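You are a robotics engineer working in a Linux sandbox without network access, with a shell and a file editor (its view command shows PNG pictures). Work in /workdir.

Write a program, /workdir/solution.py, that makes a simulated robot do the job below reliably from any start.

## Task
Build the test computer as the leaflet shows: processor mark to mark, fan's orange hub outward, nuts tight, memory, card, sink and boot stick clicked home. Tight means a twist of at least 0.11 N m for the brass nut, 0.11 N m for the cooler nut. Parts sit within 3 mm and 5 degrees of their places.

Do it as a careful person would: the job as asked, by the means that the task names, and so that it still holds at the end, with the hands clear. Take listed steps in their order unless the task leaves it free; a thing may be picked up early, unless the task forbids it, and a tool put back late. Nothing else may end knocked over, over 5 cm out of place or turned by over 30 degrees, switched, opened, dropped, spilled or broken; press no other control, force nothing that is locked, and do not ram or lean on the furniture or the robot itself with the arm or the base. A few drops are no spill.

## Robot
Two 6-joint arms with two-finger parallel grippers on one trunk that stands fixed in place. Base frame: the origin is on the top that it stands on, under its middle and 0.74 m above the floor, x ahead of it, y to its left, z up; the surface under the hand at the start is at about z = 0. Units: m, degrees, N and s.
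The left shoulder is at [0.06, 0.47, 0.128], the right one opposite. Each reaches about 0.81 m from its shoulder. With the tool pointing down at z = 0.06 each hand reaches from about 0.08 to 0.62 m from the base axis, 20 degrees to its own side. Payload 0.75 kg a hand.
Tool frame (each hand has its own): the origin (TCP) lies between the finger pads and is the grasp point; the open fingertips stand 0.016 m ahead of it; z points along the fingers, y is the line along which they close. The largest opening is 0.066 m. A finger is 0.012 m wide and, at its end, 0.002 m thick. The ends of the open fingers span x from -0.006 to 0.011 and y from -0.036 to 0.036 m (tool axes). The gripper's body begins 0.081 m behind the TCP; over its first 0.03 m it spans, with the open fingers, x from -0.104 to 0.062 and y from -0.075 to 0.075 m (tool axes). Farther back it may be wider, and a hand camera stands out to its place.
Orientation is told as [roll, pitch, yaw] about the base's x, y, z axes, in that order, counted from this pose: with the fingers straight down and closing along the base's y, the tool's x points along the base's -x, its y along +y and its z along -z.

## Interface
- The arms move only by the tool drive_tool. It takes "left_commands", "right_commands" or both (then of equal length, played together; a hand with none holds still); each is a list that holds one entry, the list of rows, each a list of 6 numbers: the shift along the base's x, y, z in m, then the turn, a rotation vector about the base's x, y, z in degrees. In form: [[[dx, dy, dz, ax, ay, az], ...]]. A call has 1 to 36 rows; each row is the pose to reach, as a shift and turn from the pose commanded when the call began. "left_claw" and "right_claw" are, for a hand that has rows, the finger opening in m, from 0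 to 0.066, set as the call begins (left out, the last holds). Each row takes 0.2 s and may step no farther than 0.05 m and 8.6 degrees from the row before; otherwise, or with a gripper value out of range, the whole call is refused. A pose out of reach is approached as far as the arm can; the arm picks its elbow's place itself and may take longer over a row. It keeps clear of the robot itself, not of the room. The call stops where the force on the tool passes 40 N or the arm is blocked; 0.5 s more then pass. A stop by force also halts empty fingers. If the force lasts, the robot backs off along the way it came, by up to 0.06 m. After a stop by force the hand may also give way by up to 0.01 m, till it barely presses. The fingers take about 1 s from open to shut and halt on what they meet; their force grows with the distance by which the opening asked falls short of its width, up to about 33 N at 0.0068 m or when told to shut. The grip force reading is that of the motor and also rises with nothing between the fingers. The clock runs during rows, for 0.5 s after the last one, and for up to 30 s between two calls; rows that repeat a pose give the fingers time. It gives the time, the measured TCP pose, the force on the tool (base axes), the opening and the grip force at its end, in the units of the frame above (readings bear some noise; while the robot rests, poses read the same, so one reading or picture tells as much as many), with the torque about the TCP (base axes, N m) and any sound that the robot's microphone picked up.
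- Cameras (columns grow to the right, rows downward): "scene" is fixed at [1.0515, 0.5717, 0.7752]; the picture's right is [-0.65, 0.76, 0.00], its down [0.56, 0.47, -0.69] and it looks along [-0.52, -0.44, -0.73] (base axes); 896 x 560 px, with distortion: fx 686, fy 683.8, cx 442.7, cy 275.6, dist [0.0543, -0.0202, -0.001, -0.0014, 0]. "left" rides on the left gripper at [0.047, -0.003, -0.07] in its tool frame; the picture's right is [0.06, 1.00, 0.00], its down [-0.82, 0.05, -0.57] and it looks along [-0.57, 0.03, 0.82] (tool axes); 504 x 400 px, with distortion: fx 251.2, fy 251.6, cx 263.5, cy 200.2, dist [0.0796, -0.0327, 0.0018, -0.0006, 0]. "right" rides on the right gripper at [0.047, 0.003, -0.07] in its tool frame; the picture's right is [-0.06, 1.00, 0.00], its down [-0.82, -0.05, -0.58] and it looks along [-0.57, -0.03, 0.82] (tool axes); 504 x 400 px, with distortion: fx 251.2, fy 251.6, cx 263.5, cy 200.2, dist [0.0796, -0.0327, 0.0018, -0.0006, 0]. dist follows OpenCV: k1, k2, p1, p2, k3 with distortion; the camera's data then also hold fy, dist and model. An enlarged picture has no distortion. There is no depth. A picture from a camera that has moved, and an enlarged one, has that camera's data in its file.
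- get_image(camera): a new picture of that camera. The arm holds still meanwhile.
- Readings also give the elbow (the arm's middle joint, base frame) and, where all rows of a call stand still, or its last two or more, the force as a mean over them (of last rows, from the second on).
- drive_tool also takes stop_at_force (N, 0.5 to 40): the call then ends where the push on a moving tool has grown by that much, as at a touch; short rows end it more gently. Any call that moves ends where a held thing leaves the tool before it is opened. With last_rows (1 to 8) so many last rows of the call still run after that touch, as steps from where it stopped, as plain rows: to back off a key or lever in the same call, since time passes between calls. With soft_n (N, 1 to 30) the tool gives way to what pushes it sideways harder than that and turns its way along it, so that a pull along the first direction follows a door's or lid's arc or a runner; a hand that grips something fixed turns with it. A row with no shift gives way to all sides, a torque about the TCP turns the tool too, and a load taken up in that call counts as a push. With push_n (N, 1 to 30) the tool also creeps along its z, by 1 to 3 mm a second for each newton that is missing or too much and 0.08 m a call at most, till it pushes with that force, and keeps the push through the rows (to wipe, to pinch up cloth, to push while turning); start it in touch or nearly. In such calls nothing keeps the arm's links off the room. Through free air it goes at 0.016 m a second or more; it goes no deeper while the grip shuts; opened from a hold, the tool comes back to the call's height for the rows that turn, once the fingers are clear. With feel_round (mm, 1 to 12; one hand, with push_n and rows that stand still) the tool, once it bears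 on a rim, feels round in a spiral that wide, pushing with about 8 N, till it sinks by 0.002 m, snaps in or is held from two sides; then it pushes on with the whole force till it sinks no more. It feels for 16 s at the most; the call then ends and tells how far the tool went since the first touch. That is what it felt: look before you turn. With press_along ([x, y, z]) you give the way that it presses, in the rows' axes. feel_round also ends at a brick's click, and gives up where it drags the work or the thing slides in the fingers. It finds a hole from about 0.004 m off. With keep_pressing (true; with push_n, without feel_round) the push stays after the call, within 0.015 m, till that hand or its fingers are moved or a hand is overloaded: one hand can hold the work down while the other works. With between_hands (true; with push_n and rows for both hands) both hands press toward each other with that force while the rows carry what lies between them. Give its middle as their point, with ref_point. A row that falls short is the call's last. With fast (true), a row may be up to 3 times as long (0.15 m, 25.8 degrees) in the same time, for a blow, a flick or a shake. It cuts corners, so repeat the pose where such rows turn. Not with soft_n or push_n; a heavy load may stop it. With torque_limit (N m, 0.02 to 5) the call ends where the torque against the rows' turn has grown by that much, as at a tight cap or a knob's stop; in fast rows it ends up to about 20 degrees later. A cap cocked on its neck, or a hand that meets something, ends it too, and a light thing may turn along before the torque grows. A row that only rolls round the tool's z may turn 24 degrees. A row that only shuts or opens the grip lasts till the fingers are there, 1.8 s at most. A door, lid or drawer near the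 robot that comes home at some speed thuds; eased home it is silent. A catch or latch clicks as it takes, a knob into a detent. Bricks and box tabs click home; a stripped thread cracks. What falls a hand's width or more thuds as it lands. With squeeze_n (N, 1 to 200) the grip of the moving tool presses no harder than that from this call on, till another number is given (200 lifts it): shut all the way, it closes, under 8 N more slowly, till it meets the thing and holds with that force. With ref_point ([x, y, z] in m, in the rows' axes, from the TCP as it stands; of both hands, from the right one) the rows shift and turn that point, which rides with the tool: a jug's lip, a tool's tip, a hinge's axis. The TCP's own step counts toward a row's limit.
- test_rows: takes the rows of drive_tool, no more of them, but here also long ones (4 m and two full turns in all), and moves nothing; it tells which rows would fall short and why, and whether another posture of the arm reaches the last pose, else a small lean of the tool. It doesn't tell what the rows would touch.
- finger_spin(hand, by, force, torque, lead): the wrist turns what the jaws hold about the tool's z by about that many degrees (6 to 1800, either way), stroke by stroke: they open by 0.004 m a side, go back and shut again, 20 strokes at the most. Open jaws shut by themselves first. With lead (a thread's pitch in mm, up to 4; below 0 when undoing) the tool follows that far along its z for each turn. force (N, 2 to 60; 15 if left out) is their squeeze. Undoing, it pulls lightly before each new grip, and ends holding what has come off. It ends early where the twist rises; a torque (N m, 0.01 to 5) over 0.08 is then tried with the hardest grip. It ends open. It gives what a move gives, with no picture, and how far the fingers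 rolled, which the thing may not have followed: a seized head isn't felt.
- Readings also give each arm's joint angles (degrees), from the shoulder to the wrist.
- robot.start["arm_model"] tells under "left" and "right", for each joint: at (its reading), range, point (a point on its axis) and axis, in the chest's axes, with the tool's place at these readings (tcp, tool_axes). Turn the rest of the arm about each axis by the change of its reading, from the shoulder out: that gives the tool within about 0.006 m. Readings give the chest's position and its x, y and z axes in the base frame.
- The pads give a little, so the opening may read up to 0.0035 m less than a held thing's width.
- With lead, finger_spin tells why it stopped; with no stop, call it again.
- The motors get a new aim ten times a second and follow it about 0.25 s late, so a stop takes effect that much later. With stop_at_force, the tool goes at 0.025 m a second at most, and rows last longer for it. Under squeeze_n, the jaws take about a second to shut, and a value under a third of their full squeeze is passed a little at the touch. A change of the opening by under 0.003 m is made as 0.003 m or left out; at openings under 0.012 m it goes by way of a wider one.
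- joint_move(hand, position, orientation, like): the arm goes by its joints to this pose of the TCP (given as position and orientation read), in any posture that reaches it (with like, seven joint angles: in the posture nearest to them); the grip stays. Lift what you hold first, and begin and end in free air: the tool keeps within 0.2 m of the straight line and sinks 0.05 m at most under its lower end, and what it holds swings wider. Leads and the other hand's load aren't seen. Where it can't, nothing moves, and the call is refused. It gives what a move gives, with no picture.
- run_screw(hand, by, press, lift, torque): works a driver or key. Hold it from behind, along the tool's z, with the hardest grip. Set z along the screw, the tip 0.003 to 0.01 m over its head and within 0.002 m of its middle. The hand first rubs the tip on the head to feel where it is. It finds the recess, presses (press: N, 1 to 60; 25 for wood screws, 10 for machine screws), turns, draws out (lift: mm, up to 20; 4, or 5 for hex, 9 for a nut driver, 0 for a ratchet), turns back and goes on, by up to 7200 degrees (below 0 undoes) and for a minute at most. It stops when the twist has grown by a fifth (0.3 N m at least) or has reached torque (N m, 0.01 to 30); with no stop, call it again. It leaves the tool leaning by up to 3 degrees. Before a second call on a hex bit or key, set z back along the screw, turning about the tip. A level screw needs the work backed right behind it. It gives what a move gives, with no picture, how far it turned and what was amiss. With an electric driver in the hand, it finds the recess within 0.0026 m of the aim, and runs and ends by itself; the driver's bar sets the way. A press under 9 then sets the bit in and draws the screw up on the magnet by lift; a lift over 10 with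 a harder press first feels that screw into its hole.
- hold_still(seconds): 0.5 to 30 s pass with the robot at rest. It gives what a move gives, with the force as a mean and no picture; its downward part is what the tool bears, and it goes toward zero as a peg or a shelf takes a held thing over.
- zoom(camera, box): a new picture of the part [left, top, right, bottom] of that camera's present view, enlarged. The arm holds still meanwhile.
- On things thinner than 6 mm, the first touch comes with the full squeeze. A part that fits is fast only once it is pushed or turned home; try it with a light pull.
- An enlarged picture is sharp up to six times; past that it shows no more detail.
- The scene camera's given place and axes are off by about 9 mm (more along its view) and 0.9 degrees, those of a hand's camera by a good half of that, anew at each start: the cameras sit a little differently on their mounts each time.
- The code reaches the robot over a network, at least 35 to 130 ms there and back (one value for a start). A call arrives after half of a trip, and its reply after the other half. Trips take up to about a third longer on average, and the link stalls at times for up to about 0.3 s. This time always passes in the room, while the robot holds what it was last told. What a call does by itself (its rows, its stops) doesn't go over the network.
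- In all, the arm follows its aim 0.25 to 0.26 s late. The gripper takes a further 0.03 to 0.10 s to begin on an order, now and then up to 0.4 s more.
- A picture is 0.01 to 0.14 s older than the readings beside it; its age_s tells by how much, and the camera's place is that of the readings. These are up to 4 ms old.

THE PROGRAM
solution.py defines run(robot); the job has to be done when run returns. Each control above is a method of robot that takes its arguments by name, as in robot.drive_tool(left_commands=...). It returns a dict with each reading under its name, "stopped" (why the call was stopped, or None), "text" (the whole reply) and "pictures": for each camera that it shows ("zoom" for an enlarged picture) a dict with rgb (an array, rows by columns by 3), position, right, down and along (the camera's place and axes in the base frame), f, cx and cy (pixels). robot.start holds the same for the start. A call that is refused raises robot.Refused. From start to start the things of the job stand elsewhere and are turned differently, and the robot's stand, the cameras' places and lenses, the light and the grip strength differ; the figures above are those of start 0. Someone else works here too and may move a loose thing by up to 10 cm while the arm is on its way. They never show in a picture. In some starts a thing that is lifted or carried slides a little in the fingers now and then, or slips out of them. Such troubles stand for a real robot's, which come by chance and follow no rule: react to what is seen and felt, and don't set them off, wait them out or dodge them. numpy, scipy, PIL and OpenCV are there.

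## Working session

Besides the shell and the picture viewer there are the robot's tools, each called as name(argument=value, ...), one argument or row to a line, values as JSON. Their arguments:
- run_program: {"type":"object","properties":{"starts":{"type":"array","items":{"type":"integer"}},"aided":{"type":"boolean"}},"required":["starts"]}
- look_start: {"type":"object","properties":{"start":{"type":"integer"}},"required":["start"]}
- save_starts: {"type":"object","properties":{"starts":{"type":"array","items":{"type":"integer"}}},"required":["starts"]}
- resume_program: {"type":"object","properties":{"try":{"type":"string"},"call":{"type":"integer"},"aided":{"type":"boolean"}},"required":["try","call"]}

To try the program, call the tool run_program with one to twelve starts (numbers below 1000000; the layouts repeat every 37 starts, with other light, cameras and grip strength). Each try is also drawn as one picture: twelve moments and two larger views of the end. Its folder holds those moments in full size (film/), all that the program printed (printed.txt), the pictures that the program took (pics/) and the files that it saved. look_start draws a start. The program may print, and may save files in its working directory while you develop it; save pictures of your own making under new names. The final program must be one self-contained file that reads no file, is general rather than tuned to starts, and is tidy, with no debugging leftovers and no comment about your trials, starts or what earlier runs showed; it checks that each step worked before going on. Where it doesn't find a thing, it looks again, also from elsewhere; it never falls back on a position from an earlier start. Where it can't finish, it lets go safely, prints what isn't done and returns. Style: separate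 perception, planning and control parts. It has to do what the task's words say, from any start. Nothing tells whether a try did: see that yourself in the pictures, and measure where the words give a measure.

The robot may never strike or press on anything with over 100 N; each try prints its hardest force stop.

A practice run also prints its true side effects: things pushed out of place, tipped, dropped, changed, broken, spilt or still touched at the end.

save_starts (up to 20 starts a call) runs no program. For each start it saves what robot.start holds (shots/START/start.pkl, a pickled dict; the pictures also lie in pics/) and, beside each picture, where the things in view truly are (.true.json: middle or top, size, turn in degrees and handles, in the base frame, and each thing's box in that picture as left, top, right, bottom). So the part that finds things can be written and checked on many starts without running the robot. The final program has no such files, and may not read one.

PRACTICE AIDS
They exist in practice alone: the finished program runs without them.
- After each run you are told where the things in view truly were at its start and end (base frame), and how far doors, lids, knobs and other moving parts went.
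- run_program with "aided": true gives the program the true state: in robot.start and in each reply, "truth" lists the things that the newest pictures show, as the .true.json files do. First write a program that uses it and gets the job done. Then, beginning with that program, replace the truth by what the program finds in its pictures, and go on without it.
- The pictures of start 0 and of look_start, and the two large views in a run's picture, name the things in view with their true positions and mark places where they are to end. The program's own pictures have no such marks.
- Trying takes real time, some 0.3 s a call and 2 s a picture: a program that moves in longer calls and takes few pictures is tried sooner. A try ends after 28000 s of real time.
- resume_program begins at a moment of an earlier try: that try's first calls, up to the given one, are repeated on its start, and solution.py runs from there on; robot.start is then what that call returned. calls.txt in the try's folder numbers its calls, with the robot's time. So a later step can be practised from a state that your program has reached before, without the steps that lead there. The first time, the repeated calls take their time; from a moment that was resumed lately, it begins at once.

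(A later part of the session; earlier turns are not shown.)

```bash
cd /workdir; cat src/i_skills.py
```

```text
# ======================================================================================
# Control: finding, taking, passing, setting in, pressing and screwing
# ======================================================================================

GRIPPED = spread((0.7, 0.4, 0.7), (1.2, 2.0, 1.2))
SLIPPED = spread((0.4, 0.1, 0.4), (0.3, 1.0, 0.3))
SLID = spread((4, 0.3, 4), (1, 7, 1))
SWUNG = spread((10, 0.3, 10), (1, 22, 1))
LET_GO = spread(0.8, 1.2)
SEATED = spread((0.4, 0.4, 0.15), (0.15, 0.15, 0.4))
THREAD_PITCH = 0.7 * MM
TIGHT_TWIST = 0.08
SLANT = 3 * DEG
BENCH_HALVES = [box((-300, 215), ys, (0, 60), None).corners * MM for ys in ((150, 540), (-520, -150), (-180, 180))]
LOOKOUTS = np.array([(x, y, 0) for x in (-230, -90, 40, 150) for y in range(-480, 481, 160) if x > -200 or abs(y) > 300]) * MM


class Missing(Trouble):
    """A part isn't where it was thought to be."""


def weights_for(kind, seat, height=1.0):
    """How much the shifts and turns of a part matter as it is set in."""
    half = (kind.shape.high - kind.shape.low) / 2
    tilts = np.maximum(0.5 * half[1::-1], 0.036 + 0.6 * kind.mouth * MM)
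    spin = 0.008 if len(kind.alike) > 4 else np.clip(half[:2].max(), 0.022, 0.075)
    return np.r_[1, 1, height, tilts, spin + 0.6 * np.linalg.norm(seat.heel)]


def clearance(part, seat):
    """How high a part stands above its seat, at the highest corner of its foot."""
    corners = part.shape.corners
    foot = [part.kind.middle] if len(part.kind.alike) > 4 else corners[corners[:, 2] < part.kind.middle[2]]
    return (carry(part.pose, np.array(foot)) - carry(seat.pose, np.array(foot)))[:, 2].max()


def heel_of(part):
    """A memory stick that is held near one end goes in with that end first, since a touch on the other would swing it."""
    along = carry(inverse(part.local), PAD)[0]
    return X * np.sign(along) * part.shape.high[0] * (part.kind is MEMORY and abs(along) > 0.022)


class Skills:
    def __init__(self, robot, world, eyes):
        self.world, self.eyes, self.estimate = world, eyes, world.estimate
        self.hands = {arm: Hand(robot, world, arm) for arm in world.arms.values()}

    @property
    def clock(self):
        return max(hand.reply["t"] for hand in self.hands.values())

    def rest(self, arm):
        if np.linalg.norm(arm.tool.pose[:3, 3] - rest_pose(arm)[:3, 3]) > 0.03:
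            self.hands[arm].travel(rest_pose(arm))

    def use(self, arm):
        """An arm's hand, once the other arm has made room."""
        self.rest(self.world.other(arm))
        return self.hands[arm]

    def withdraw(self):
        """Lift the hands off whatever they were at."""
        for hand in self.hands.values():
            with suppress(Trouble):
                if hand.tool[2, 3] < 0.17:
                    hand.slide(raised(0.02)(hand.tool))
                hand.get_clear(0, 12 * MM)

    def holds(self, part):
        arm = self.world.holder(part)
        return arm is not None and self.hands[arm].held_width is not None

    def look_at(self, point, distance, bearing=None, arms=None):
        """Bring a free hand's camera to bear on a point. Tells the hand's name, or None if none gets there."""
        free = [arm for arm in arms or self.hands if self.hands[arm].held_width is None]
        for arm in sorted(free, key=lambda arm: np.linalg.norm(arm.shoulder.pose[:3, 3] - point)):
            tool = lookout(self.world, arm, point, distance, bearing)
            if tool is not None:
                self.use(arm).travel(tool, WIDEST)
                return arm.name
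        return None

    def views(self, near, reach):
        """Views of the bench within reach of a point: first the scene camera's, then the hands', the nearest first."""
        def nearest(points):
            return sorted(points, key=lambda point: np.linalg.norm(np.reshape(point, (-1, 3)).mean(axis=0) - near))

        for arm in self.hands:
            self.rest(arm)
        local = reach < 0.3
        for corners in [near + reach * box((-1, 1), (-1, 1), (0, 0.3), None).corners] if local else nearest(BENCH_HALVES):
            yield "scene", self.eyes.view("scene", corners)
        around = [near + 0.06 * way for way in (0 * X, X, -X, Y, -Y)]
        for point in around if local else nearest(LOOKOUTS):
            camera = self.look_at(point, 0.27)
            if camera:
                yield camera, self.eyes.view(camera)

    def examine(self, part):
        """Look at a part from several sides to learn just how it lies. Tells whether it is really there."""
        sights = [self.eyes.sight_of("scene", part)]
        for side in (1, -1):
            camera = self.look_at(part.middle, 0.14 + 1.2 * part.kind.size, unit(0.2 * X + 0.5 * side * Y - Z))
            if camera:
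                sights.insert(0, self.eyes.sight_of(camera, part))
        return self.eyes.locate(part, sights)

    def search(self, part, rounds):
        """Find a part in rounds of (reach from its last place, whether it may have fallen), and others on the way."""
        near, last, ruled_out = part.middle * [1, 1, 0], part.pose, []
        for reach, fallen in rounds:
            for camera, view in self.views(near, reach):
                self.eyes.measure(view, self.world.table, self.eyes.fixtures(), effort=2)
                sought = [part] if fallen else [each for each in self.world.unknown if each.kind.stands or each is part]
                self.eyes.spot(camera, view, sought, near, reach, fallen, ruled_out)
                if part.known and (not fallen or self.examine(part)):
                    return
                if part.known:
                    ruled_out.append(part.middle)
                    part.known, part.local = False, last
        raise Missing(f"the {part.name} isn't found")

    def orient(self, part):
        """Settle by its colours which way round a part lies whose outline doesn't tell."""
        if self.eyes.tell_apart("scene", part):
            return
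        slant = 0.8 if part.shape.high[2] > 0.05 else 0.1
        for side, distance in ((1, 0.19), (-1, 0.19), (1, 0.25), (-1, 0.25)):
            camera = self.look_at(part.middle, distance, unit(side * slant * part.pose[:3, 1] - 0.6 * Z))
            if camera and self.eyes.tell_apart(camera, part):
                return
        print(f"It isn't clear which way round the {part.name} lies.")

    def in_hand(self, part, doubt):
        """A covariance given at the pads and in the tool's axes, as one of a held part's errors."""
        tool = inverse(part.local)
        return restated(doubt, tool[:3, :3], carry(tool, PAD))

    def tool_for(self, part, place):
        return place @ inverse(part.local)

    def grip(self, hand, part, stance):
        """Shut the fingers on a part. They centre it and square it."""
        before, opening = hand.arm.opening, hand.shut()
        note("grip", part.name, opening / MM, stance.width / MM, hand.reply[hand.name + "_grip_force"])
        if not max(stance.width - 4 * MM, MM) < opening < stance.width + 4 * MM:
            hand.open(before)
            hand.slide(backed(hand.tool, 0.03) if self.world.holder(part) else raised(0.03)(hand.tool))
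            raise Missing(f"the fingers missed the {part.name}")
        off = inverse(hand.tool) @ part.pose @ stance.grasp
        step = np.r_[carry(off, PAD) - PAD, rotvec(off)] * [1, 0, 1, 0, 1, 0]
        self.estimate.attach(part, hand.arm.tool, motion(step, PAD) @ inverse(stance.grasp), spread(0, 0))
        self.estimate.loosen(part, self.in_hand(part, GRIPPED))
        hand.load, hand.held_width, part.moved = part.kind.weight, min(opening, stance.width), True

    def check_held(self, hand, part):
        """See how a part sits in the hand, even if it has slid or swung. One that the fingers hide counts as unmoved."""
        before = part.local
        for camera, slack, effort in ((hand.name, SLIPPED, 2), (hand.name, SLID, 3), ("scene", SLID, 3),
                                      (hand.name, SWUNG, 8), ("scene", SWUNG, 8)):
            if slack is SWUNG:
                hand.shut()
            if self.eyes.inspect(camera, part, None, self.in_hand(part, slack), effort=effort, least=0.45 + 0.007 * effort)[1]:
                if gap(PAD[None], [(part.shape, part.local)], 0.01) < 6 * MM or part.kind is CONTACT_FRAME:
                    return
                self.estimate.attach(part, part.parent, before, spread(0, 0))
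                self.estimate.loosen(part, self.in_hand(part, GRIPPED))
        note("UNSEEN in hand", part.name)

    def has_slid(self, part, stance):
        """Whether a part sits in the hand so far from the planned grasp that the plan no longer holds."""
        move, turn = difference(stance.grasp @ shift(PAD), inverse(part.local) @ shift(PAD))
        return np.linalg.norm(move) > 3.5 * MM or np.linalg.norm(turn) > 7 * DEG

    def straddle(self, hand, part, stance, opening):
        """Bring the open fingers round a part from above. Tips that are to end close over the ground feel for it."""
        grasp, top = inverse(part.pose) @ stance.tool, carry(part.pose, part.shape.corners)[:, 2].max()
        rise = min(max(top - carry(stance.tool, PAD)[2], 0), 0.025) + 8 * MM
        hand.travel(raised(rise + 13 * MM)(stance.tool), opening)
        for attempt in range(3):
            if not any(self.eyes.confirm(camera, part) for camera in (hand.name, "scene")):
                raise Missing(f"the {part.name} isn't where it was")
            target = part.pose @ grasp
            tips = carry(target, np.r_[TIP + Y * opening / 2, TIP - Y * opening / 2])
            grounded = gap(tips - 1.7 * MM * Z, self.world.bodies([part]), MM) < 0
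            hand.settle(raised(rise)(target), 1.2 * MM, weights=EVEN * [1, 1, 0.4, 1, 1, 1])
            hand.nudge(raised(MM * (1 + grounded))(target), wary=True)
            if hand.miss(target)[2] > -5.5 * MM:
                left = hand.settle(raised(MM * grounded)(target), 0.6 * MM, carry(target, PAD), tries=3, wary=True)
                if grounded:
                    hand.nudge(raised(-MM)(target), push=-1.5 * Z)
                note("at grasp", left / MM, grounded, hand.miss(target)[:3] / MM, hand.force)
                if hand.miss(target)[2] > -(2.2 + 0.5 * attempt) * MM:
                    return
            note("BLOCKED", hand.miss(target)[:3] / MM, hand.force)
            hand.nudge(raised(rise + 10 * MM)(target))
        raise Missing(f"the fingers don't get round the {part.name}")

    def take(self, part, stance):
        hand = self.use(stance.arm)
        stance.arm.tried.append(stance.tool)
        self.straddle(hand, part, stance, roomy_opening(self.world, part, stance))
        part.haunts.append(part.pose)
        perched = part.kind.screws and self.world.table.shape.top_near(part.middle[:2]) > (TRAY_FLOOR + 2) * MM
        self.grip(hand, part, stance)
        if perched:
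            for tool in plan_wiggle(self.world, hand.arm, part):
                hand.slide(tool, free=False)
                note("wiggle", hand.miss(tool) / np.repeat([MM, DEG], 3), hand.force, hand.reply[hand.name + "_torque"], hand.arm.opening / MM)
        hand.slide(raised(0.03)(hand.tool))
        self.check_held(hand, part)
        note("taken", hand.force, hand.arm.opening / MM, dd(inverse(stance.grasp), part.local))

    def stand_up(self, part):
        """Turn a part that lies on its broad side onto a narrow one, from where the fingers can take it."""
        swing = (plan_rearing if part.kind is CARD else plan_tipping)(self.world, part)
        note("SWING", swing.arm.name, swing.cost, dd(at(), swing.before), dd(at(), swing.after), swing.tools[0][:3, 2], swing.tools[-1][:3, 2])
        hand, start = self.use(swing.arm), inverse(swing.before) @ swing.tools[0]
        if part.kind is CARD:
            self.straddle(hand, part, Stance(swing.arm, start, 0, swing.before, 0), opened(0, 8 * MM))
            hand.shut()
        else:
            hand.travel(raised(0.03)(swing.tools[0]), 0)
            if not self.eyes.confirm(hand.name, part):
                raise Missing(f"the {part.name} isn't where it was")
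            hand.settle(part.pose @ start, 0.8 * MM, wary=True)
        change = part.pose @ inverse(swing.before)
        tools, after = change @ swing.tools, change @ swing.after
        part.haunts += [part.pose, after]
        hand.follow(hand.arm.joints_for(tools[1:])[0], longest=10 * MM, shortest=5 * MM, free=False)
        hand.nudge(tools[-1], push=-Z)
        note("swung", hand.miss(tools[-1])[:3] / MM, hand.force, hand.arm.opening / MM)
        self.estimate.attach(part, self.world.table, after, ASTRAY)
        self.part_with(hand, part, opened(0, 12 * MM) if part.kind is CARD else 0)
        if not self.examine(part):
            raise Missing(f"the {part.name} doesn't stand")

    def pass_over(self, part, giving, taking):
        """One hand holds a part out and the other takes it."""
        giver, taker = self.use(giving.arm), self.hands[taking.arm]
        giver.travel(self.tool_for(part, giving.place))
        self.check_held(giver, part)
        taker.travel(backed(part.pose @ taking.grasp, 0.04), meeting_opening(part.shape, giving, taking))
        for _ in range(3):
            for distance in (0.02, 0.0):
                self.eyes.inspect(taker.name, part, None, effort=2)
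                target = backed(part.pose @ taking.grasp, distance)
                left = taker.settle(target, 0.8 * MM, carry(target, PAD), tries=3, wary=True)
                note("meet", left / MM, taker.arm.opening / MM, taker.force, giver.force)
            if left < 2.5 * MM:
                break
            taker.nudge(backed(target, 0.025))
            self.check_held(giver, part)
            self.eyes.inspect("scene", part, None, effort=2)
        else:
            taker.slide(backed(taker.tool, 0.03))
            raise Trouble(f"the hands don't meet at the {part.name}")
        self.grip(taker, part, taking)
        giver.open(opened(giving.width, LEAVING))
        giver.slide(backed(giver.tool, 0.05))
        self.check_held(taker, part)
        note("passed", dd(inverse(taking.grasp), part.local))

    def offset(self, part, seat):
        """How far a part's foot is from its seat."""
        return carry(part.pose, seat.heel) - carry(seat.pose, seat.heel)

    def sight(self, hand, part, seat, cameras=2, slack=SLIPPED):
        """Look from the hand and from the scene camera how a held part stands to its seat."""
        self.estimate.loosen(self.world.frame, JOSTLED)
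        self.estimate.loosen(part, self.in_hand(part, slack))
        seen = np.array([self.eyes.inspect(camera, part, seat.base, places=[seat.pose], effort=1 if slack is SLIPPED else 3)
                         for camera in (hand.name, "scene")[:cameras]])
        if not seen[:, 1].any():
            self.check_held(hand, part)
        note("sight", seen.ravel() * 1, dd(seat.pose, part.pose))
        return seen[:, 0].any()

    def lower(self, hand, part, seat, height, force, aside=np.zeros(3), sideways=0.0):
        """Go down to a height above the seat, or press with a force on what is met before. Tells the offset reached."""
        target = self.tool_for(part, shift(aside + Z * height) @ seat.pose)
        focus = carry(part.pose, np.array(part.kind.focus) * MM + seat.heel)
        hand.nudge(target, focus, weights_for(part.kind, seat), unit(aside) * sideways - Z * force)
        note("lower", height / MM, force, aside[:2] / MM, sideways, dd(seat.pose, part.pose), hand.force)
        return self.offset(part, seat)

    def hover(self, hand, part, seat, height, aside=np.zeros(3), tolerance=0.5 * MM):
        place = shift(aside + Z * height) @ seat.pose
        focus = carry(place, np.array(part.kind.focus) * MM + seat.heel)
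        return hand.settle(self.tool_for(part, place), tolerance, focus, weights_for(part.kind, seat, 0.3), 3)

    def part_with(self, hand, part, opening):
        """Open the fingers and lift them clear of a part."""
        hand.open(opening)
        above = carry(part.pose, part.shape.corners)[:, 2].max() - carry(hand.tool, TIP)[:, 2].min()
        hand.slide(raised(np.clip(above + 0.012, 0.028, 0.05))(hand.tool))

    def let_go(self, hand, part, base, width):
        stance = Stance(hand.arm, inverse(part.local), width, part.pose, 0)
        self.estimate.attach(part, base, inverse(base.pose) @ part.pose, LET_GO)
        self.part_with(hand, part, roomy_opening(self.world, part, stance))

    def set_down(self, part, stance, base, height=14 * MM):
        """Leave a held part on something for a while."""
        hand, seat = self.use(stance.arm), Seat(base, inverse(base.pose) @ stance.place)
        hand.travel(self.tool_for(part, raised(height)(seat.pose)))
        self.sight(hand, part, seat, 1)
        self.hover(hand, part, seat, height - 11 * MM, tolerance=MM)
        part.haunts.append(seat.pose)
        for _ in range(3):
            if self.lower(hand, part, seat, -0.5 * MM, 1.5)[2] < 1.5 * MM:
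                break
        self.let_go(hand, part, base, stance.width)
        if seat.local[2, 2] > 0.99:
            self.estimate.attach(part, base, upright(part.local, seat.local), LET_GO)

    def park(self, part, stance):
        world = self.world
        base = world.board if world.board.parent is world.frame else world.frame
        self.set_down(part, stance, world.table if abs(stance.place[1, 3]) > TRAY_Y[0] * MM else base)

    def put_aside(self, part):
        """Put a held part back into its holder, or lay it on the bare table."""
        self.set_down(part, plan_aside(self.world, part), self.world.table, 0.035)

    def rub(self, hand, part, seat, reach, slack):
        """Press a part lightly on its seat and push it this way and that. Tells whether it gets into the seat's mouth:
        if it sinks, rests low, or is held from all sides."""
        mouth, snug = part.kind.mouth * MM, part.kind.snug * MM
        offset, spots = self.offset(part, seat), []
        first = offset[2]
        for turn in (0, 180, 90, 270, 45, 225, 135, 315):
            way = rot(Z * turn * DEG) @ seat.pose[:3, 0]
            for sideways in (1.0, 2.5):
                offset = self.lower(hand, part, seat, offset[2] - 1.5 * MM, 3, reach * way, sideways)
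                depth = (mouth - offset[2] + slack) / (mouth - snug)
                if np.linalg.norm(offset[:2]) > 4 * MM:
                    return False
                if offset[2] < mouth - 3.5 * MM or depth > 0.3 and first - offset[2] > 0.6 * (mouth - snug):
                    return np.linalg.norm(offset[:2]) < 2.8 * MM
                if depth > 0.58 or offset @ way > 0.7 * reach:
                    break
            spots.append(offset[:2])
            if len(spots) >= 4 and depth > (0.35 if np.ptp(spots[-4:], axis=0).max() < 0.9 * reach else 0.58):
                return True
        return False

    def enter(self, hand, part, seat):
        """Feel a held part into the mouth of its seat, with a fresh look before each new try."""
        mouth = part.kind.mouth * MM
        for attempt in range(5):
            if attempt:
                hand.nudge(self.tool_for(part, raised(mouth + 4 * MM)(seat.pose)))
                self.estimate.loosen(self.world.frame, 16 * JOSTLED)
                self.sight(hand, part, seat, slack=SLID if attempt % 2 == 0 else 4 * SLIPPED)
            left = self.hover(hand, part, seat, mouth + 2 * MM)
            note("enter", attempt, left / MM)
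            offset = self.lower(hand, part, seat, max(mouth - 5 * MM, -MM), 2)
            if offset[2] < mouth - 3.5 * MM and np.linalg.norm(offset[:2]) < 2.5 * MM:
                return
            if self.rub(hand, part, seat, (1.3 + 0.35 * attempt) * MM, 0.2 * attempt * MM):
                return
        raise Trouble(f"the {part.name} doesn't go into its place")

    def lay_in(self, hand, part, seat):
        """Draw a stick whose heel is in its slot against the slot's end, and line it up before its other end goes down."""
        back = 1.2 * MM * seat.heelward
        self.lower(hand, part, seat.slanted(SLANT), 1.5 * MM, 0, back, 1)
        self.sight(hand, part, seat, slack=4 * SLIPPED)
        for _ in range(3):
            offset = self.lower(hand, part, seat.slanted(0.7 * SLANT), 1.2 * MM, 0, back, 1)
            if offset @ seat.heelward > -0.3 * MM and abs(difference(seat.pose, part.pose)[1][2]) < 0.2 * DEG:
                break
        self.lower(hand, part, seat.slanted(0.2 * SLANT), 0.7 * MM, 1, back, 1)

    def approach(self, hand, part, seat):
        """Bring a held part close over its seat, and see how the two stand to each other."""
        mouth, aside = part.kind.mouth * MM, seat.pose[:3, :3] @ part.kind.aside * MM
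        for _ in range(3):
            hand.travel(self.tool_for(part, shift(aside + Z * (mouth + 14 * MM)) @ seat.pose))
            if self.sight(hand, part, seat):
                self.hover(hand, part, seat, mouth + 4 * MM, aside / 3, MM)
                self.sight(hand, part, seat)
                return
            self.eyes.find_frame()
        raise Trouble(f"the place for the {part.name} isn't seen")

    def set_in(self, part, seat, stance):
        """Put a held part into its seat and let go of it. Tells whether it clicked."""
        hand, kind = self.use(stance.arm), part.kind
        bottom = max(kind.let_go, kind.snug) * MM
        stance.arm.tried.append(stance.tool)
        self.approach(hand, part, seat)
        part.haunts.append(raised(kind.snug * MM)(seat.pose))
        hand.heard, seat = "", replace(seat, heel=heel_of(part))
        for attempt in range(3):
            self.enter(hand, part, seat.slanted(SLANT, MM))
            if seat.heel.any():
                self.lay_in(hand, part, seat)
            for force in (2, 3, 5):
                if self.offset(part, seat)[2] > bottom + 4 * MM:
                    self.lower(hand, part, seat, bottom + 2 * MM, force)
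            for force in (0,) if kind.let_go else (4, 6):
                if self.lower(hand, part, seat, bottom - 0.5 * MM, force, MM * seat.heelward, 1.5)[2] < bottom + MM:
                    break
            clicked = kind.clicks and self.push_home(hand, part.pose[:3, 3])
            height = self.offset(part, seat)[2]
            if kind.clicks and not clicked:
                hand.ease()
                self.sight(hand, part, seat, slack=SLID)
                height = clearance(part, seat) + max(np.linalg.norm(self.offset(part, seat)[:2]) - 2 * MM, 0)
                if height > bottom + 2 * MM and seat.heel.any() and np.linalg.norm(self.offset(part, seat) * [0.5, 1, 1]) < 2.5 * MM:
                    self.lay_in(hand, part, seat)
                    height = bottom
            if clicked or height < bottom + (1.2 + 0.7 * attempt + 0.5 * kind.let_go) * MM:
                self.let_go(hand, part, seat.base, stance.width)
                return clicked
            note("STUCK", dd(seat.pose, part.pose))
            hand.nudge(self.tool_for(part, raised((kind.mouth + 4) * MM)(seat.pose)))
            self.sight(hand, part, seat, slack=SLID)
        raise Trouble(f"the {part.name} sticks in its place")

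    def review(self, camera, part, seat, height):
        """Look how a part sits that has been let go, and tell whether it is in its seat, at a height above it."""
        expected = raised(height)(seat.local)
        self.estimate.attach(part, seat.base, expected, restated(spread(1.2, 1.8), np.eye(3), part.kind.middle))
        self.estimate.loosen(self.world.frame, JOSTLED)
        seen = [self.eyes.inspect(name, part, seat.base, effort=2)[1] for name in (camera, "scene")]
        if not any(seen) and not self.eyes.confirm(camera, part, ASTRAY):
            raise Missing(f"the {part.name} isn't seen in its place")
        most = min(0.65 * (part.kind.mouth * MM - height) + 0.3 * MM, 3.5 * MM)
        sits = np.linalg.norm(self.offset(part, seat)[:2]) < 2.8 * MM and clearance(part, seat) - height < most
        note("REVIEW", part.name, seen, sits, height / MM, clearance(part, seat) / MM, dd(seat.pose, part.pose))
        return sits

    def note_seated(self, part, seat, height=0.0):
        """From now on take a part to sit squarely in its seat, within the seat's play."""
        play = np.clip(part.local[:3, 3] - seat.local[:3, 3], -0.5 * MM, 0.5 * MM) * [1, 1, 0]
        self.estimate.attach(part, seat.base, shift(play + Z * height) @ seat.local, SEATED)

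    def push_home(self, hand, point, most=48):
        """Push straight down ever harder until a click is heard, or the hand sinks because something slides."""
        start = hand.tool
        for force in range(8, most + 1, 4):
            if hand.heard_click or start[2, 3] - hand.tool[2, 3] > 7 * MM:
                break
            hand.nudge(raised(hand.tool[2, 3] - start[2, 3] - MM)(start), point, push=-Z * force)
            note("push", force, dd(start, hand.tool), hand.force)
        return hand.heard_click

    def press(self, part, stance, most=48):
        """Press on a part with the tips of the shut fingers. Tells whether it clicked."""
        hand = self.use(stance.arm)
        hand.travel(raised(14 * MM)(stance.tool), 0)
        self.eyes.confirm(hand.name, part)
        target = part.pose @ stance.grasp
        hand.settle(raised(2.5 * MM)(target), 0.6 * MM)
        hand.heard = ""
        hand.nudge(raised(-MM)(target), push=-3 * Z)
        clicked = self.push_home(hand, carry(hand.tool, PAD), most)
        hand.ease()
        hand.slide(raised(0.025)(hand.tool))
        return clicked

    def screw(self, nut, seat, stance, angle):
        """Run a nut down its stud stroke by stroke, and go on until the hardest grip slips on it."""
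        hand, turned = self.use(stance.arm), inverse(seat.pose) @ stance.place
        first, feed = self.offset(nut, seat)[2], THREAD_PITCH * angle / (360 * DEG)
        last = max(3, int(np.ceil(200 * DEG / angle)))

        def place(height):
            self.estimate.attach(nut, seat.base, raised(max(height, 0))(seat.local @ turned), SEATED)

        place(0)
        opening = roomy_opening(self.world, nut, replace(stance, place=nut.pose), self.arc(nut, stance, angle))
        opening = min(opening, opened(stance.width, 4 * MM))
        place(first)
        stance.arm.tried.append(stance.tool)
        self.straddle(hand, nut, replace(stance, place=nut.pose), opening)
        twists, tight, free = [], False, hand.free_twist
        for height in np.arange(first - feed, -3.5 * THREAD_PITCH, -feed):
            place(height + feed)
            self.swivel(hand, raised(-0.7 * MM)(self.arc(nut, stance, angle)), 0, 1, 2 * (height < THREAD_PITCH))
            twists.append(hand.twist)
            if hand.arm.opening < stance.width - 4 * MM:
                break
            if first > 2 * THREAD_PITCH:
                free = np.median(twists[:max(int(0.7 * first / feed), 2)])
            note("stroke", height / MM, twists[-1], hand.force, hand.arm.opening / MM)
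            tight = height < -0.4 * THREAD_PITCH and np.median(twists[-last:]) - free > TIGHT_TWIST
            place(height)
            if tight:
                break
            self.swivel(hand, self.arc(nut, stance, angle)[::-1], opening, 2)
            if len(twists) % (2 * last) == 0 and self.eyes.confirm(hand.name, nut, SEATED):
                note("NUT", height / MM, dd(seat.pose, nut.pose))
        hand.free_twist = free
        self.part_with(hand, nut, opening)
        note("TWIST", tight, free, opening / MM, np.array(twists[-2 * last:]) - free)
        return tight

    def arc(self, nut, stance, angle):
        tools = [nut.pose @ pose(rot(-Z * turn)) @ stance.grasp for turn in np.linspace(0, angle, int(angle / (7 * DEG)) + 2)]
        return np.array(tools)

    def swivel(self, hand, tools, claw, before, after=0):
        """Set the fingers and go along an arc round a nut, the faster the less the hand leans."""
        stride = STRIDE * np.clip(2.6 - np.arccos(-tools[0, 2, 2]) / (22 * DEG), 1.25, 2.6)
        hand.follow(hand.arm.joints_for(tools)[0], claw, stride, stride, False, before, after)

    def drag_frame(self, stance, move):
        """Pull the frame over the table by one of its standoffs."""
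        hand, frame = self.use(stance.arm), self.world.frame
        hand.travel(raised(0.025)(stance.tool), opened(stance.width, 2 * TAKING))
        self.eyes.measure(self.eyes.view(hand.name), frame, slack=JOSTLED)
        target = frame.pose @ stance.grasp
        hand.settle(target, MM)
        hand.shut()
        start = hand.tool[:3, 3]
        hand.haul(shift(move) @ hand.tool)
        frame.local, frame.moved = shift((hand.tool[:3, 3] - start) * [1, 1, 0]) @ frame.local, True
        hand.open(opened(stance.width, 2 * TAKING))
        hand.slide(raised(0.04)(hand.tool))
        self.estimate.loosen(frame, restated(spread((2, 2, 0.05), (0.02, 0.02, 2)), np.eye(3), carry(stance.grasp, PAD)))
        for camera in ("scene", hand.name):
            self.eyes.measure(self.eyes.view(camera, carry(frame.pose, frame.shape.corners)), frame, effort=3)
        note("frame", dd(at(), frame.local))
```

```bash
cd /workdir; cat src/f_eyes.py; cat src/j_job.py
```

```text
# ======================================================================================
# Perception: taking pictures and finding the things in them
# ======================================================================================

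JOSTLED = spread((0.5, 0.5, 0.05), (0.02, 0.02, 0.2))
SHOVED = spread((45, 45, 0.05), (0.02, 0.02, 8))
ASTRAY = spread((3, 3, 2), (4, 4, 6))
TUMBLED = spread((4, 4, 4), (9, 9, 10))
TILTS = np.array([0 * X] + [rot(Z * turn * DEG) @ X * tilt * DEG for tilt in (8, 18, 30, 45) for turn in range(0, 360, 45)])
BENCH_LOW, BENCH_HIGH = np.array([-0.33, -0.56]), np.array([0.22, 0.56])


def first_look(robot):
    """The readings and the pictures once the arms have come to rest."""
    readings = robot.hold_still(seconds=2)
    return {**readings, "pictures": {name: robot.get_image(camera=name)["pictures"][name] for name in ("scene", *SIDES)}}


class Eyes:
    """Takes pictures and lets them correct the estimate."""

    def __init__(self, robot, world, start):
        self.robot, self.world, self.estimate = robot, world, world.estimate
        cameras = {"scene": world.scene, **{name: arm.camera for name, arm in world.arms.items()}}
        self.plain = {name: View(start["pictures"][name], camera) for name, camera in cameras.items()}

    def view(self, name, points=None, closest=6.0):
        """A picture from the scene camera or a hand's, enlarged on some points if they are given."""
        plain = self.plain[name]
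        size, middle = plain.size, plain.size / 2
        if points is not None:
            plain.pose = plain.camera.pose
            pixels = plain.project(points)[0]
            size = plain.size * np.clip(1.1 * (np.ptp(pixels, axis=0) / plain.size).max(), 1 / closest, 1)
            middle = np.clip((pixels.min(axis=0) + pixels.max(axis=0)) / 2, size / 2, plain.size - size / 2)
        box = np.round(np.r_[middle - size / 2, middle + size / 2]).astype(int).tolist()
        for _ in range(3):
            picture = self.robot.zoom(camera=name, box=box)["pictures"]["zoom"]
            crept = 0 if name == "scene" else self.world.arms[name].read_camera(picture)
            note("crept", crept / MM) if crept > 0.6 * MM else None
            if crept < 1.2 * MM:
                break
        return View(picture, plain.camera)

    def close_up(self, name, shape, places, margin=0.025):
        corners = np.concatenate([carry(place, shape.corners) for place in places])
        return self.view(name, np.concatenate([corners + margin * way for way in (X, -X, Y, -Y)]))

    def occluders(self, view, things):
        bodies = self.world.bodies(things) + [(PLINTH, arm.shoulder.pose) for arm in self.world.arms.values()]
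        for arm in self.world.arms.values():
            own = view.camera is arm.camera
            bodies += hand_bodies(arm.tool.pose, arm.opening)[:4] if own else arm.bodies()
        return bodies

    def match(self, view, root, things, effort=1):
        view.pose = view.camera.pose
        trace = tracer(view, [thing.body for thing in things], self.occluders(view, things))
        points = trace(at(), 8, 100).points
        centre = points.mean(axis=0) if len(points) else root.pose[:3, 3]
        return fit(view, trace, centre, self.estimate.doubt(root, view.camera, centre), effort)

    def measure(self, view, root, things=None, slack=None, effort=1, least=0.45):
        """Fit things that hang together with root, which may have moved by slack. Tells whether they were seen."""
        things = self.world.family(root) if things is None else things
        if slack is not None:
            self.estimate.loosen(root, slack)
        found = self.match(view, root, things, effort)
        seen = found.count >= 25 and found.support >= least and found.surprise < 7
        note("measure", view, root, things, found, seen)
        if seen:
            self.estimate.update(root, view.camera, found)
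        elif slack is not None:
            self.estimate.loosen(root, -slack)
        view.pose = view.camera.pose
        return seen

    def measure_fingers(self, view, arm, effort=1):
        """Learn where the camera sits on the hand from the fingers in its picture."""
        view.pose, centre = arm.camera.pose, arm.tool.pose[:3, 3]
        found = fit(view, finger_tracer(view, arm.tool.pose, arm.opening), centre,
                    self.estimate.doubt(arm.tool, arm.camera, centre), effort)
        note("fingers", view, arm.tool, [], found, found.support > 0.6)
        if found.support > 0.6:
            found.information /= 4
            self.estimate.update(arm.tool, arm.camera, found)
        return found.support > 0.6

    def fixtures(self, without=()):
        """The trays and what stands untouched in their holders."""
        world = self.world
        return [world.table] + [thing for thing in world.things[2:]
                                if thing.known and thing.parent is world.table and thing not in without and not thing.moved]

    def bearings(self, view, base, part):
        """Fit what is round a part's place on a base. Tells whether that was seen."""
        world = self.world
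        if base is world.table:
            return self.measure(view, base, self.fixtures([part]))
        on_frame = [thing for thing in world.family(world.frame) if thing is not part]
        on_board = [thing for thing in on_frame if world.board in thing.lineage()]
        seen = bool(on_board) and self.measure(view, world.board, on_board)
        if base is world.frame:
            self.estimate.loosen(world.board, JOSTLED * bool(on_board))
            seen |= self.measure(view, base, [thing for thing in on_frame if thing not in on_board])
        return seen

    def inspect(self, camera, part, base, slack=None, places=(), effort=1, least=0.45):
        """One picture of a part, of other places for it and of what is round them. Tells what of it was seen."""
        view = self.close_up(camera, part.shape, (part.pose, *places), 0.025 if effort < 5 else 0.06)
        placed = base is not None and self.bearings(view, base, part)
        return placed, self.measure(view, part, slack=slack, effort=effort, least=least)

    def find_frame(self):
        """Find the frame anew in the scene camera's view, even if it has been moved."""
        frame = self.world.frame
        view = self.close_up("scene", frame.shape, [frame.pose], 0.06)
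        return any(self.measure(view, frame, slack=slack, effort=effort, least=0.5) for slack, effort in ((16 * JOSTLED, 3), (SHOVED, 12)))

    def confirm(self, camera, part, slack=World.RESTING):
        """Whether a part that no hand holds is seen about where it is thought to be."""
        self.estimate.loosen(self.world.frame, JOSTLED)
        return self.inspect(camera, part, part.parent, slack)[1] or self.inspect(camera, part, part.parent, ASTRAY, effort=3)[1]

    def guesses(self, clues, part, near, reach, fallen):
        """Poses that a view suggests for a part within reach of a point. Fallen parts may lie any way."""
        kind, spacing = part.kind, np.clip(part.kind.size / 3.5, 3.5 * MM, 12 * MM)
        spots = np.array(list(product(*map(np.arange, BENCH_LOW, BENCH_HIGH, [spacing] * 2))))
        spots = spots[np.linalg.norm(spots - near[:2], axis=1) < reach]
        attitudes = [axes for axes in kind.attitudes if fallen or not kind.stands or axes[2, 2] > 0.99]
        relief = Relief(self.world.bodies([part]), BENCH_LOW, BENCH_HIGH)
        if kind.stands and not fallen:
            spots = spots[relief.under(spots) < (TRAY_RIM + 1) * MM]
        found = likely_places(clues, relief, part.shape, attitudes, TILTS if fallen else TILTS[:1], spots, 10 if fallen else 8)
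        across, up = 0.7 * spacing / MM, max(0.5 * spacing / MM, 2.5) if fallen else 1
        doubt = spread((across, across, up), (8, 8, 10) if fallen else (1, 1, 10))
        haunts = part.haunts + [place for last in part.haunts[-1:] for place in landings(relief, part.shape, last)]
        return found + [place for place in haunts if np.linalg.norm(place[:2, 3] - near[:2]) < reach + kind.size], doubt

    def spot(self, camera, view, parts, near, reach, fallen=False, ruled_out=()):
        """Look in a view for parts whose places aren't known, but not at points that have been ruled out."""
        if not parts:
            return
        clues = Clues(view, self.occluders(view, []))
        for other in self.world.parts:
            if other.known and any(other.kind.size == part.kind.size for part in parts):
                clues.explain(other.body)
        for part in parts:
            last = part.pose
            guesses, doubt = self.guesses(clues, part, near, reach, fallen)
            guesses = [place for place in guesses if all(
                np.linalg.norm(carry(place, part.kind.middle) - point) > 0.012 for point in ruled_out)]
            if self.pick_out(camera, clues, part, guesses, doubt):
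                part.known, part.moved = True, part.moved or np.abs(part.pose - last)[:3, 3].max() > 3 * MM
                clues.explain(part.body)
            else:
                part.local = last

    def sight_of(self, camera, part):
        """A picture of where a part seems to lie, with the camera's place put right by the things round it."""
        view = self.close_up(camera, part.shape, [part.pose], 0.045)
        self.measure(view, self.world.table, self.fixtures([part]))
        self.measure(view, self.world.frame, slack=JOSTLED)
        return Clues(view, self.occluders(view, [part]))

    def locate(self, part, sights):
        """Settle from several pictures how a part lies. Tells whether they bear it out."""
        guesses, doubt = [part.pose], TUMBLED + spread(40 * part.kind.size, 0)
        for sight in sights[:2]:
            guesses += self.guesses(sight, part, part.middle, 0.015 + 0.3 * part.kind.size, True)[0][:6]
        best = max((fit_in_all(sights, part.shape, place, doubt) for place in guesses),
                   key=lambda found: found.merit + 0.03 * found.place[2, 2])
        flipped = [best.place @ turn_about(axis * np.pi, part.kind.middle) for axis in (X, Y, Z)]
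        best = max([best] + [fit_in_all(sights, part.shape, place, doubt) for place in flipped if part.kind.size > 0.04],
                   key=lambda found: found.merit - 0.01 * (found is not best))
        place = part.kind.righted(best.place)
        note("locate", part.name, len(guesses), best.support, best.colours, best.witnesses, dd(at(), place))
        self.estimate.attach(part, self.world.table, place, restated(best.doubt + spread(0.7, 0.5), place[:3, :3].T, part.kind.middle))
        return best.support + 0.06 * np.clip(best.colours, 0, 1) > 0.52 and best.colours > -0.7 and best.witnesses >= 2

    def pick_out(self, camera, clues, part, guesses, doubt):
        """Fit a part at each guessed pose, and try the best fits in a picture of their own."""
        def put(place, share):
            self.estimate.attach(part, self.world.table, place, restated(doubt * share, place[:3, :3].T, part.kind.middle))

        fits, rivals = [], {other.shape for other in self.world.parts if other.kind.size == part.kind.size}
        for guess in guesses:
            put(guess, 1)
            found = self.match(clues.view, part, [part], 4 if part.kind.size > 0.1 else 2)
            place = found.change @ guess
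            colours = {shape: clues.score(shape, place[:3, :3], place[None, :3, 3], 0.2)[0] for shape in rivals}
            note("guess", part.name, np.round(place[:3, 3] / MM), found.support, found.count, colours[part.shape], max(colours.values())) if found.support > 0.45 else None
            coloured = max(colours, key=colours.get) is part.shape and colours[part.shape] > (0.5 if found.count < 150 else -1)
            in_view = clues.view.inside(clues.view.project(carry(place, part.shape.corners))[0]).mean() > 0.7
            if found.count >= 10 and found.support > 0.52 and coloured and in_view:
                fits.append((found.support + 0.1 * colours[part.shape], place))
        for _, place in sorted(fits, key=lambda entry: -entry[0])[:3]:
            put(place, 0.2)
            if self.measure(self.close_up(camera, part.shape, [place], 0.015), part, [part], effort=2, least=0.52):
                return True
        return False

    def tell_apart(self, camera, part):
        """Turn a part into that one of its look-alike poses whose colours suit a picture. Tells whether the picture settles it."""
        view = self.close_up(camera, part.shape, [part.pose], 0.03)
        self.measure(view, part, slack=World.RESTING)
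        scores, count = Clues(view, self.occluders(view, [part])).contest(part.shape, [part.pose @ turn for turn in part.kind.twins])
        second, best = np.sort(scores)[-2:]
        note("twins", part.name, camera, scores, count)
        settled = count > 25 and best - second > 0.6 * count / len(scores) * 2
        if settled and scores.argmax():
            self.estimate.attach(part, part.parent, part.local @ part.kind.twins[scores.argmax()], 4 * World.RESTING)
        return settled
# ======================================================================================
# The job, step by step as the leaflet shows it
# ======================================================================================

ATTEMPTS, PATIENCE = 8, 1000
NEARBY, STANDING, ANYWHERE = (0.17, True), (2.0, False), (2.0, True)


@dataclass(eq=False)
class Step:
    """A seat and the parts of which any one may go into it."""
    title: str
    parts: list
    seat: Seat


def leaflet_steps(world):
    frame, board = world.frame, world.board
    return ([Step("main board", [board], Seat(frame, at(0, -42, 25.6)))]
            + [Step("brass nut on the board", world.brass_nuts, Seat(frame, at(*spot, 25.6))) for spot in BOARD_STUDS]
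            + [Step("coin cell", [world.coin], Seat(board, at(83, -5, 1.7))),
               Step("chipset sink", [world.sink], Seat(board, at(79, 45, 1.5))),
               Step("processor", [world.processor], Seat(board, at(20, 0, 2.75))),
               Step("contact frame", [world.contact_frame], Seat(board, at(20, 0, 0))),
               Step("tower cooler", [world.cooler], Seat(board, at(20, 0, 7.4)))]
            + [Step("cooler nut", world.cooler_nuts, Seat(board, at(*spot, 18.4))) for spot in COOLER_STUDS]
            + [Step("fan", [world.fan], Seat(world.cooler, at(0, -33, 27)))]
            + [Step("memory stick", [stick], Seat(board, at(*MEMORY_SLOTS[slot], 2.7))) for stick, slot in zip(world.memory, (2, 0))]
            + [Step("video card", [world.card], Seat(board, at(-80, 20, 2.8))),
               Step("brass nut on the post", world.brass_nuts, Seat(frame, at(*POST, 139.6))),
               Step("boot stick", [world.boot_stick], Seat(board, at(83, -45.5, 3.7)))]
            + [Step("slim drive", [drive], Seat(frame, at(*bay, 16.3))) for drive, bay in zip(world.drives, BAYS)])


class Job:
    def __init__(self, robot, start):
        self.robot, self.world = robot, World(start)
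        self.eyes = Eyes(robot, self.world, start)
        self.skills = Skills(robot, self.world, self.eyes)
        self.steps = leaflet_steps(self.world)
        self.estimate = self.world.estimate
        self.seated, self.done, self.oriented, self.pressed = {}, [], set(), []

    def calibrate(self):
        """Find the trays from the scene camera, then learn each arm's errors from its own camera's views of them."""
        world, eyes, skills = self.world, self.eyes, self.skills
        views = (eyes.view("scene") if attempt else eyes.plain["scene"] for attempt in range(4))
        if not any(eyes.measure(view, world.table, eyes.fixtures(), effort=4 + 6 * attempt) for attempt, view in enumerate(views)):
            raise Trouble("the trays aren't seen")
        for arm in world.arms.values():
            eyes.measure_fingers(eyes.plain[arm.name], arm, 2)
        for arm in world.arms.values():
            skills.rest(arm)
        for corners in BENCH_HALVES[:2]:
            eyes.measure(eyes.view("scene", corners), world.table, eyes.fixtures())
        for part in world.parts:
            if part.kind.size > 0.05:
                part.known = eyes.inspect("scene", part, None, World.RESTING, least=0.52)[1]
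        for arm in world.arms.values():
            for x, y, distance in ((0.05, 0.33, 0.3), (0.08, 0.2, 0.24)):
                point = np.array([x, y * arm.side, 0])
                if skills.look_at(point, distance, arms=[arm]):
                    view = eyes.view(arm.name)
                    eyes.measure_fingers(view, arm)
                    eyes.measure(view, world.table, eyes.fixtures(), effort=3)
                    eyes.spot(arm.name, view, [part for part in world.unknown if part.kind.stands], point, 0.25)

    def survey(self):
        """Find the parts that aren't in their holders, and pull the frame within easy reach."""
        world, skills = self.world, self.skills
        self.calibrate()
        for part in world.unknown:
            try:
                part.known or skills.search(part, [STANDING] if part.kind.stands else [NEARBY, ANYWHERE])
            except Missing as missing:
                print(missing)
        note("SURVEY", [(part.name, dd(at(), part.pose)) for part in world.parts if part.moved or not part.known])
        drag = plan_drag(world)
        if drag:
            skills.drag_frame(*drag)

    def lose(self, part):
        """Forget where a part is, but for a hint at where to look first."""
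        part.haunts.append(part.pose)
        self.estimate.attach(part, self.world.table, part.pose, ASTRAY)
        self.seated.pop(part, None)
        self.oriented.discard(part)
        part.known = False

    def choose(self, step):
        """Of the parts that fit a seat, the one that is easiest to take."""
        def cost(part):
            try:
                return plan_pick(self.world, part).cost + 20 * (1 - part.pose[2, 2]) if part.known else 1000
            except Trouble:
                return 500

        spare = [part for part in step.parts if part not in self.seated]
        return spare[0] if len(spare) == 1 else min(spare, key=cost)

    def orient(self, part):
        if len(part.kind.twins) > 1 and part not in self.oriented and not lies_flat(part):
            self.skills.orient(part)
            self.oriented.add(part)

    def bring(self, part, seat):
        """Carry a part to its seat, by way of the other hand or of a place to stand if need be. Tells the last stance."""
        world, skills = self.world, self.skills
        for _ in range(10):
            if not world.holder(part) and lies_flat(part):
                skills.stand_up(part)
                self.oriented.discard(part)
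                continue
            self.orient(part)
            try:
                route = plan_route(world, part, seat)
            except NoRoute:
                if world.holder(part):
                    skills.put_aside(part)
                    raise
                skills.take(part, plan_pick(world, part))
                continue
            note("ROUTE", part.name, [(s.arm.name[0], round(s.cost), round(np.degrees(np.arccos(-s.tool[2, 2]))) if s.place is not None else 0) for s in route.stances], route.in_air)
            stances = route.stances
            if not world.holder(part):
                skills.take(part, stances[0])
                if skills.has_slid(part, stances[0]):
                    continue
            if len(stances) == 2:
                return stances[1]
            if not route.in_air:
                skills.park(part, stances[1])
                continue
            skills.pass_over(part, stances[1], stances[2])
            if len(stances) == 4 and not skills.has_slid(part, stances[3]):
                return stances[3]
        raise Trouble(f"the {part.name} doesn't get nearer to its place")

    def nearest_seat(self, part, seat):
        """Of the ways in which a part may sit in a seat, the one nearest to how it lies."""
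        turn = max(part.kind.alike, key=lambda turn: np.trace(inverse(seat.pose @ turn) @ part.pose))
        return Seat(seat.base, seat.local @ turn)

    def lies_in(self, part, seat):
        move, turn = difference(self.nearest_seat(part, seat).pose, part.pose)
        return np.linalg.norm(move[:2]) < 2 * MM and move[2] < 0.4 * (part.kind.mouth + 1.5 * part.kind.snug) * MM and (
            np.linalg.norm(turn[:2] if part.kind.screws else turn) < (10 if part.kind is COIN else 4) * DEG)

    def place(self, part, seat):
        """Put a part into its seat and click it home if it is of that kind."""
        world, skills, kind = self.world, self.skills, part.kind
        height = kind.snug * MM
        self.orient(part)
        if not world.holder(part) and self.lies_in(part, seat):
            seat, clicked, sits = self.nearest_seat(part, seat), False, True
            height = np.clip(skills.offset(part, seat)[2] + MM, 0, height) if kind.screws else height
            self.estimate.attach(part, seat.base, raised(height)(seat.local), LET_GO)
        else:
            stance = self.bring(part, seat)
            seat = Seat(seat.base, inverse(seat.base.pose) @ stance.place)
            clicked = skills.set_in(part, seat, stance)
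            sits = clicked or skills.review(stance.arm.name, part, seat, height)
        near = np.linalg.norm(skills.offset(part, seat)) < height + 4 * MM
        if not clicked and not kind.screws and (sits == kind.clicks or kind is MEMORY) and near:
            stance = plan_press(world, part)
            clicked = skills.press(part, stance, 56 if kind.clicks else 8)
            sits = clicked or skills.review(stance.arm.name, part, seat, height)
            self.pressed.append(part)
        silent = kind.clicks and self.pressed.count(part) > 1 and clearance(part, seat) < 0.5 * height + 0.5 * MM
        if not sits or kind.clicks and not clicked and not silent:
            raise Trouble(f"the {part.name} isn't home")
        skills.note_seated(part, seat, height * kind.screws)
        self.seated[part] = seat
        self.forget_tries()

    def forget_tries(self):
        for arm in self.world.arms.values():
            arm.tried.clear()

    def tighten(self, nut):
        """Turn a nut until it is felt to be tight and seen to be down."""
        skills, seat = self.skills, self.seated[nut]
        for attempt in range(3):
            stance, angle = plan_stroke(self.world, nut, seat)
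            note("STROKE", stance.arm.name, angle / DEG, np.degrees(np.arccos(-stance.tool[2, 2])))
            tight = skills.screw(nut, seat, stance, angle)
            skills.review(stance.arm.name, nut, seat, 0)
            offset = skills.offset(nut, seat)
            if np.linalg.norm(offset[:2]) > 3 * MM or offset[2] > nut.kind.mouth * MM - MM:
                raise Missing(f"the {nut.name} isn't on its stud")
            down = offset[2] < (1.0 + 0.4 * tight) * MM
            skills.note_seated(nut, seat, 0 if down else offset[2])
            if down and (tight or attempt):
                return
        raise Trouble(f"the {nut.name} doesn't come tight")

    def carry_out(self, step):
        """Do one step, and try again from how things then stand whenever it goes wrong."""
        self.forget_tries()
        part, deadline = self.choose(step), self.skills.clock + PATIENCE
        for _ in range(ATTEMPTS):
            if self.skills.clock > deadline:
                break
            try:
                if not part.known:
                    self.skills.search(part, [NEARBY, ANYWHERE] if part.haunts else [STANDING, ANYWHERE])
                if part not in self.seated:
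                    self.place(part, step.seat)
                if part.kind.screws:
                    self.tighten(part)
                self.done.append(step)
                return
            except Exception as trouble:
                print(f"{step.title}: {trouble}")
                note("TROUBLE", repr(trouble), "" if isinstance(trouble, Trouble) else __import__("traceback").format_exc())
                self.skills.withdraw()
                if not self.skills.holds(part) and (part not in self.seated or isinstance(trouble, Missing)):
                    self.lose(part)
                    self.eyes.find_frame()
        raise Trouble(f"giving up on the {step.title}")

    def finish(self):
        """Put down what is still held, take the hands away and tell what isn't done."""
        for arm in self.world.arms.values():
            try:
                for part in filter(self.skills.holds, self.world.family(arm.tool)):
                    self.skills.put_aside(part)
                self.skills.rest(arm)
            except Exception as trouble:
                print(trouble)
        left = [step.title for step in self.steps if step not in self.done]
        print("Not done: " + ", ".join(left) if left else "The test computer is built.")

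    def run(self):
        try:
            self.survey()
            for step in self.steps:
                self.carry_out(step)
        except Exception as trouble:
            print(trouble)
        finally:
            self.finish()


def run(robot):
    Job(robot, first_look(robot)).run()
```

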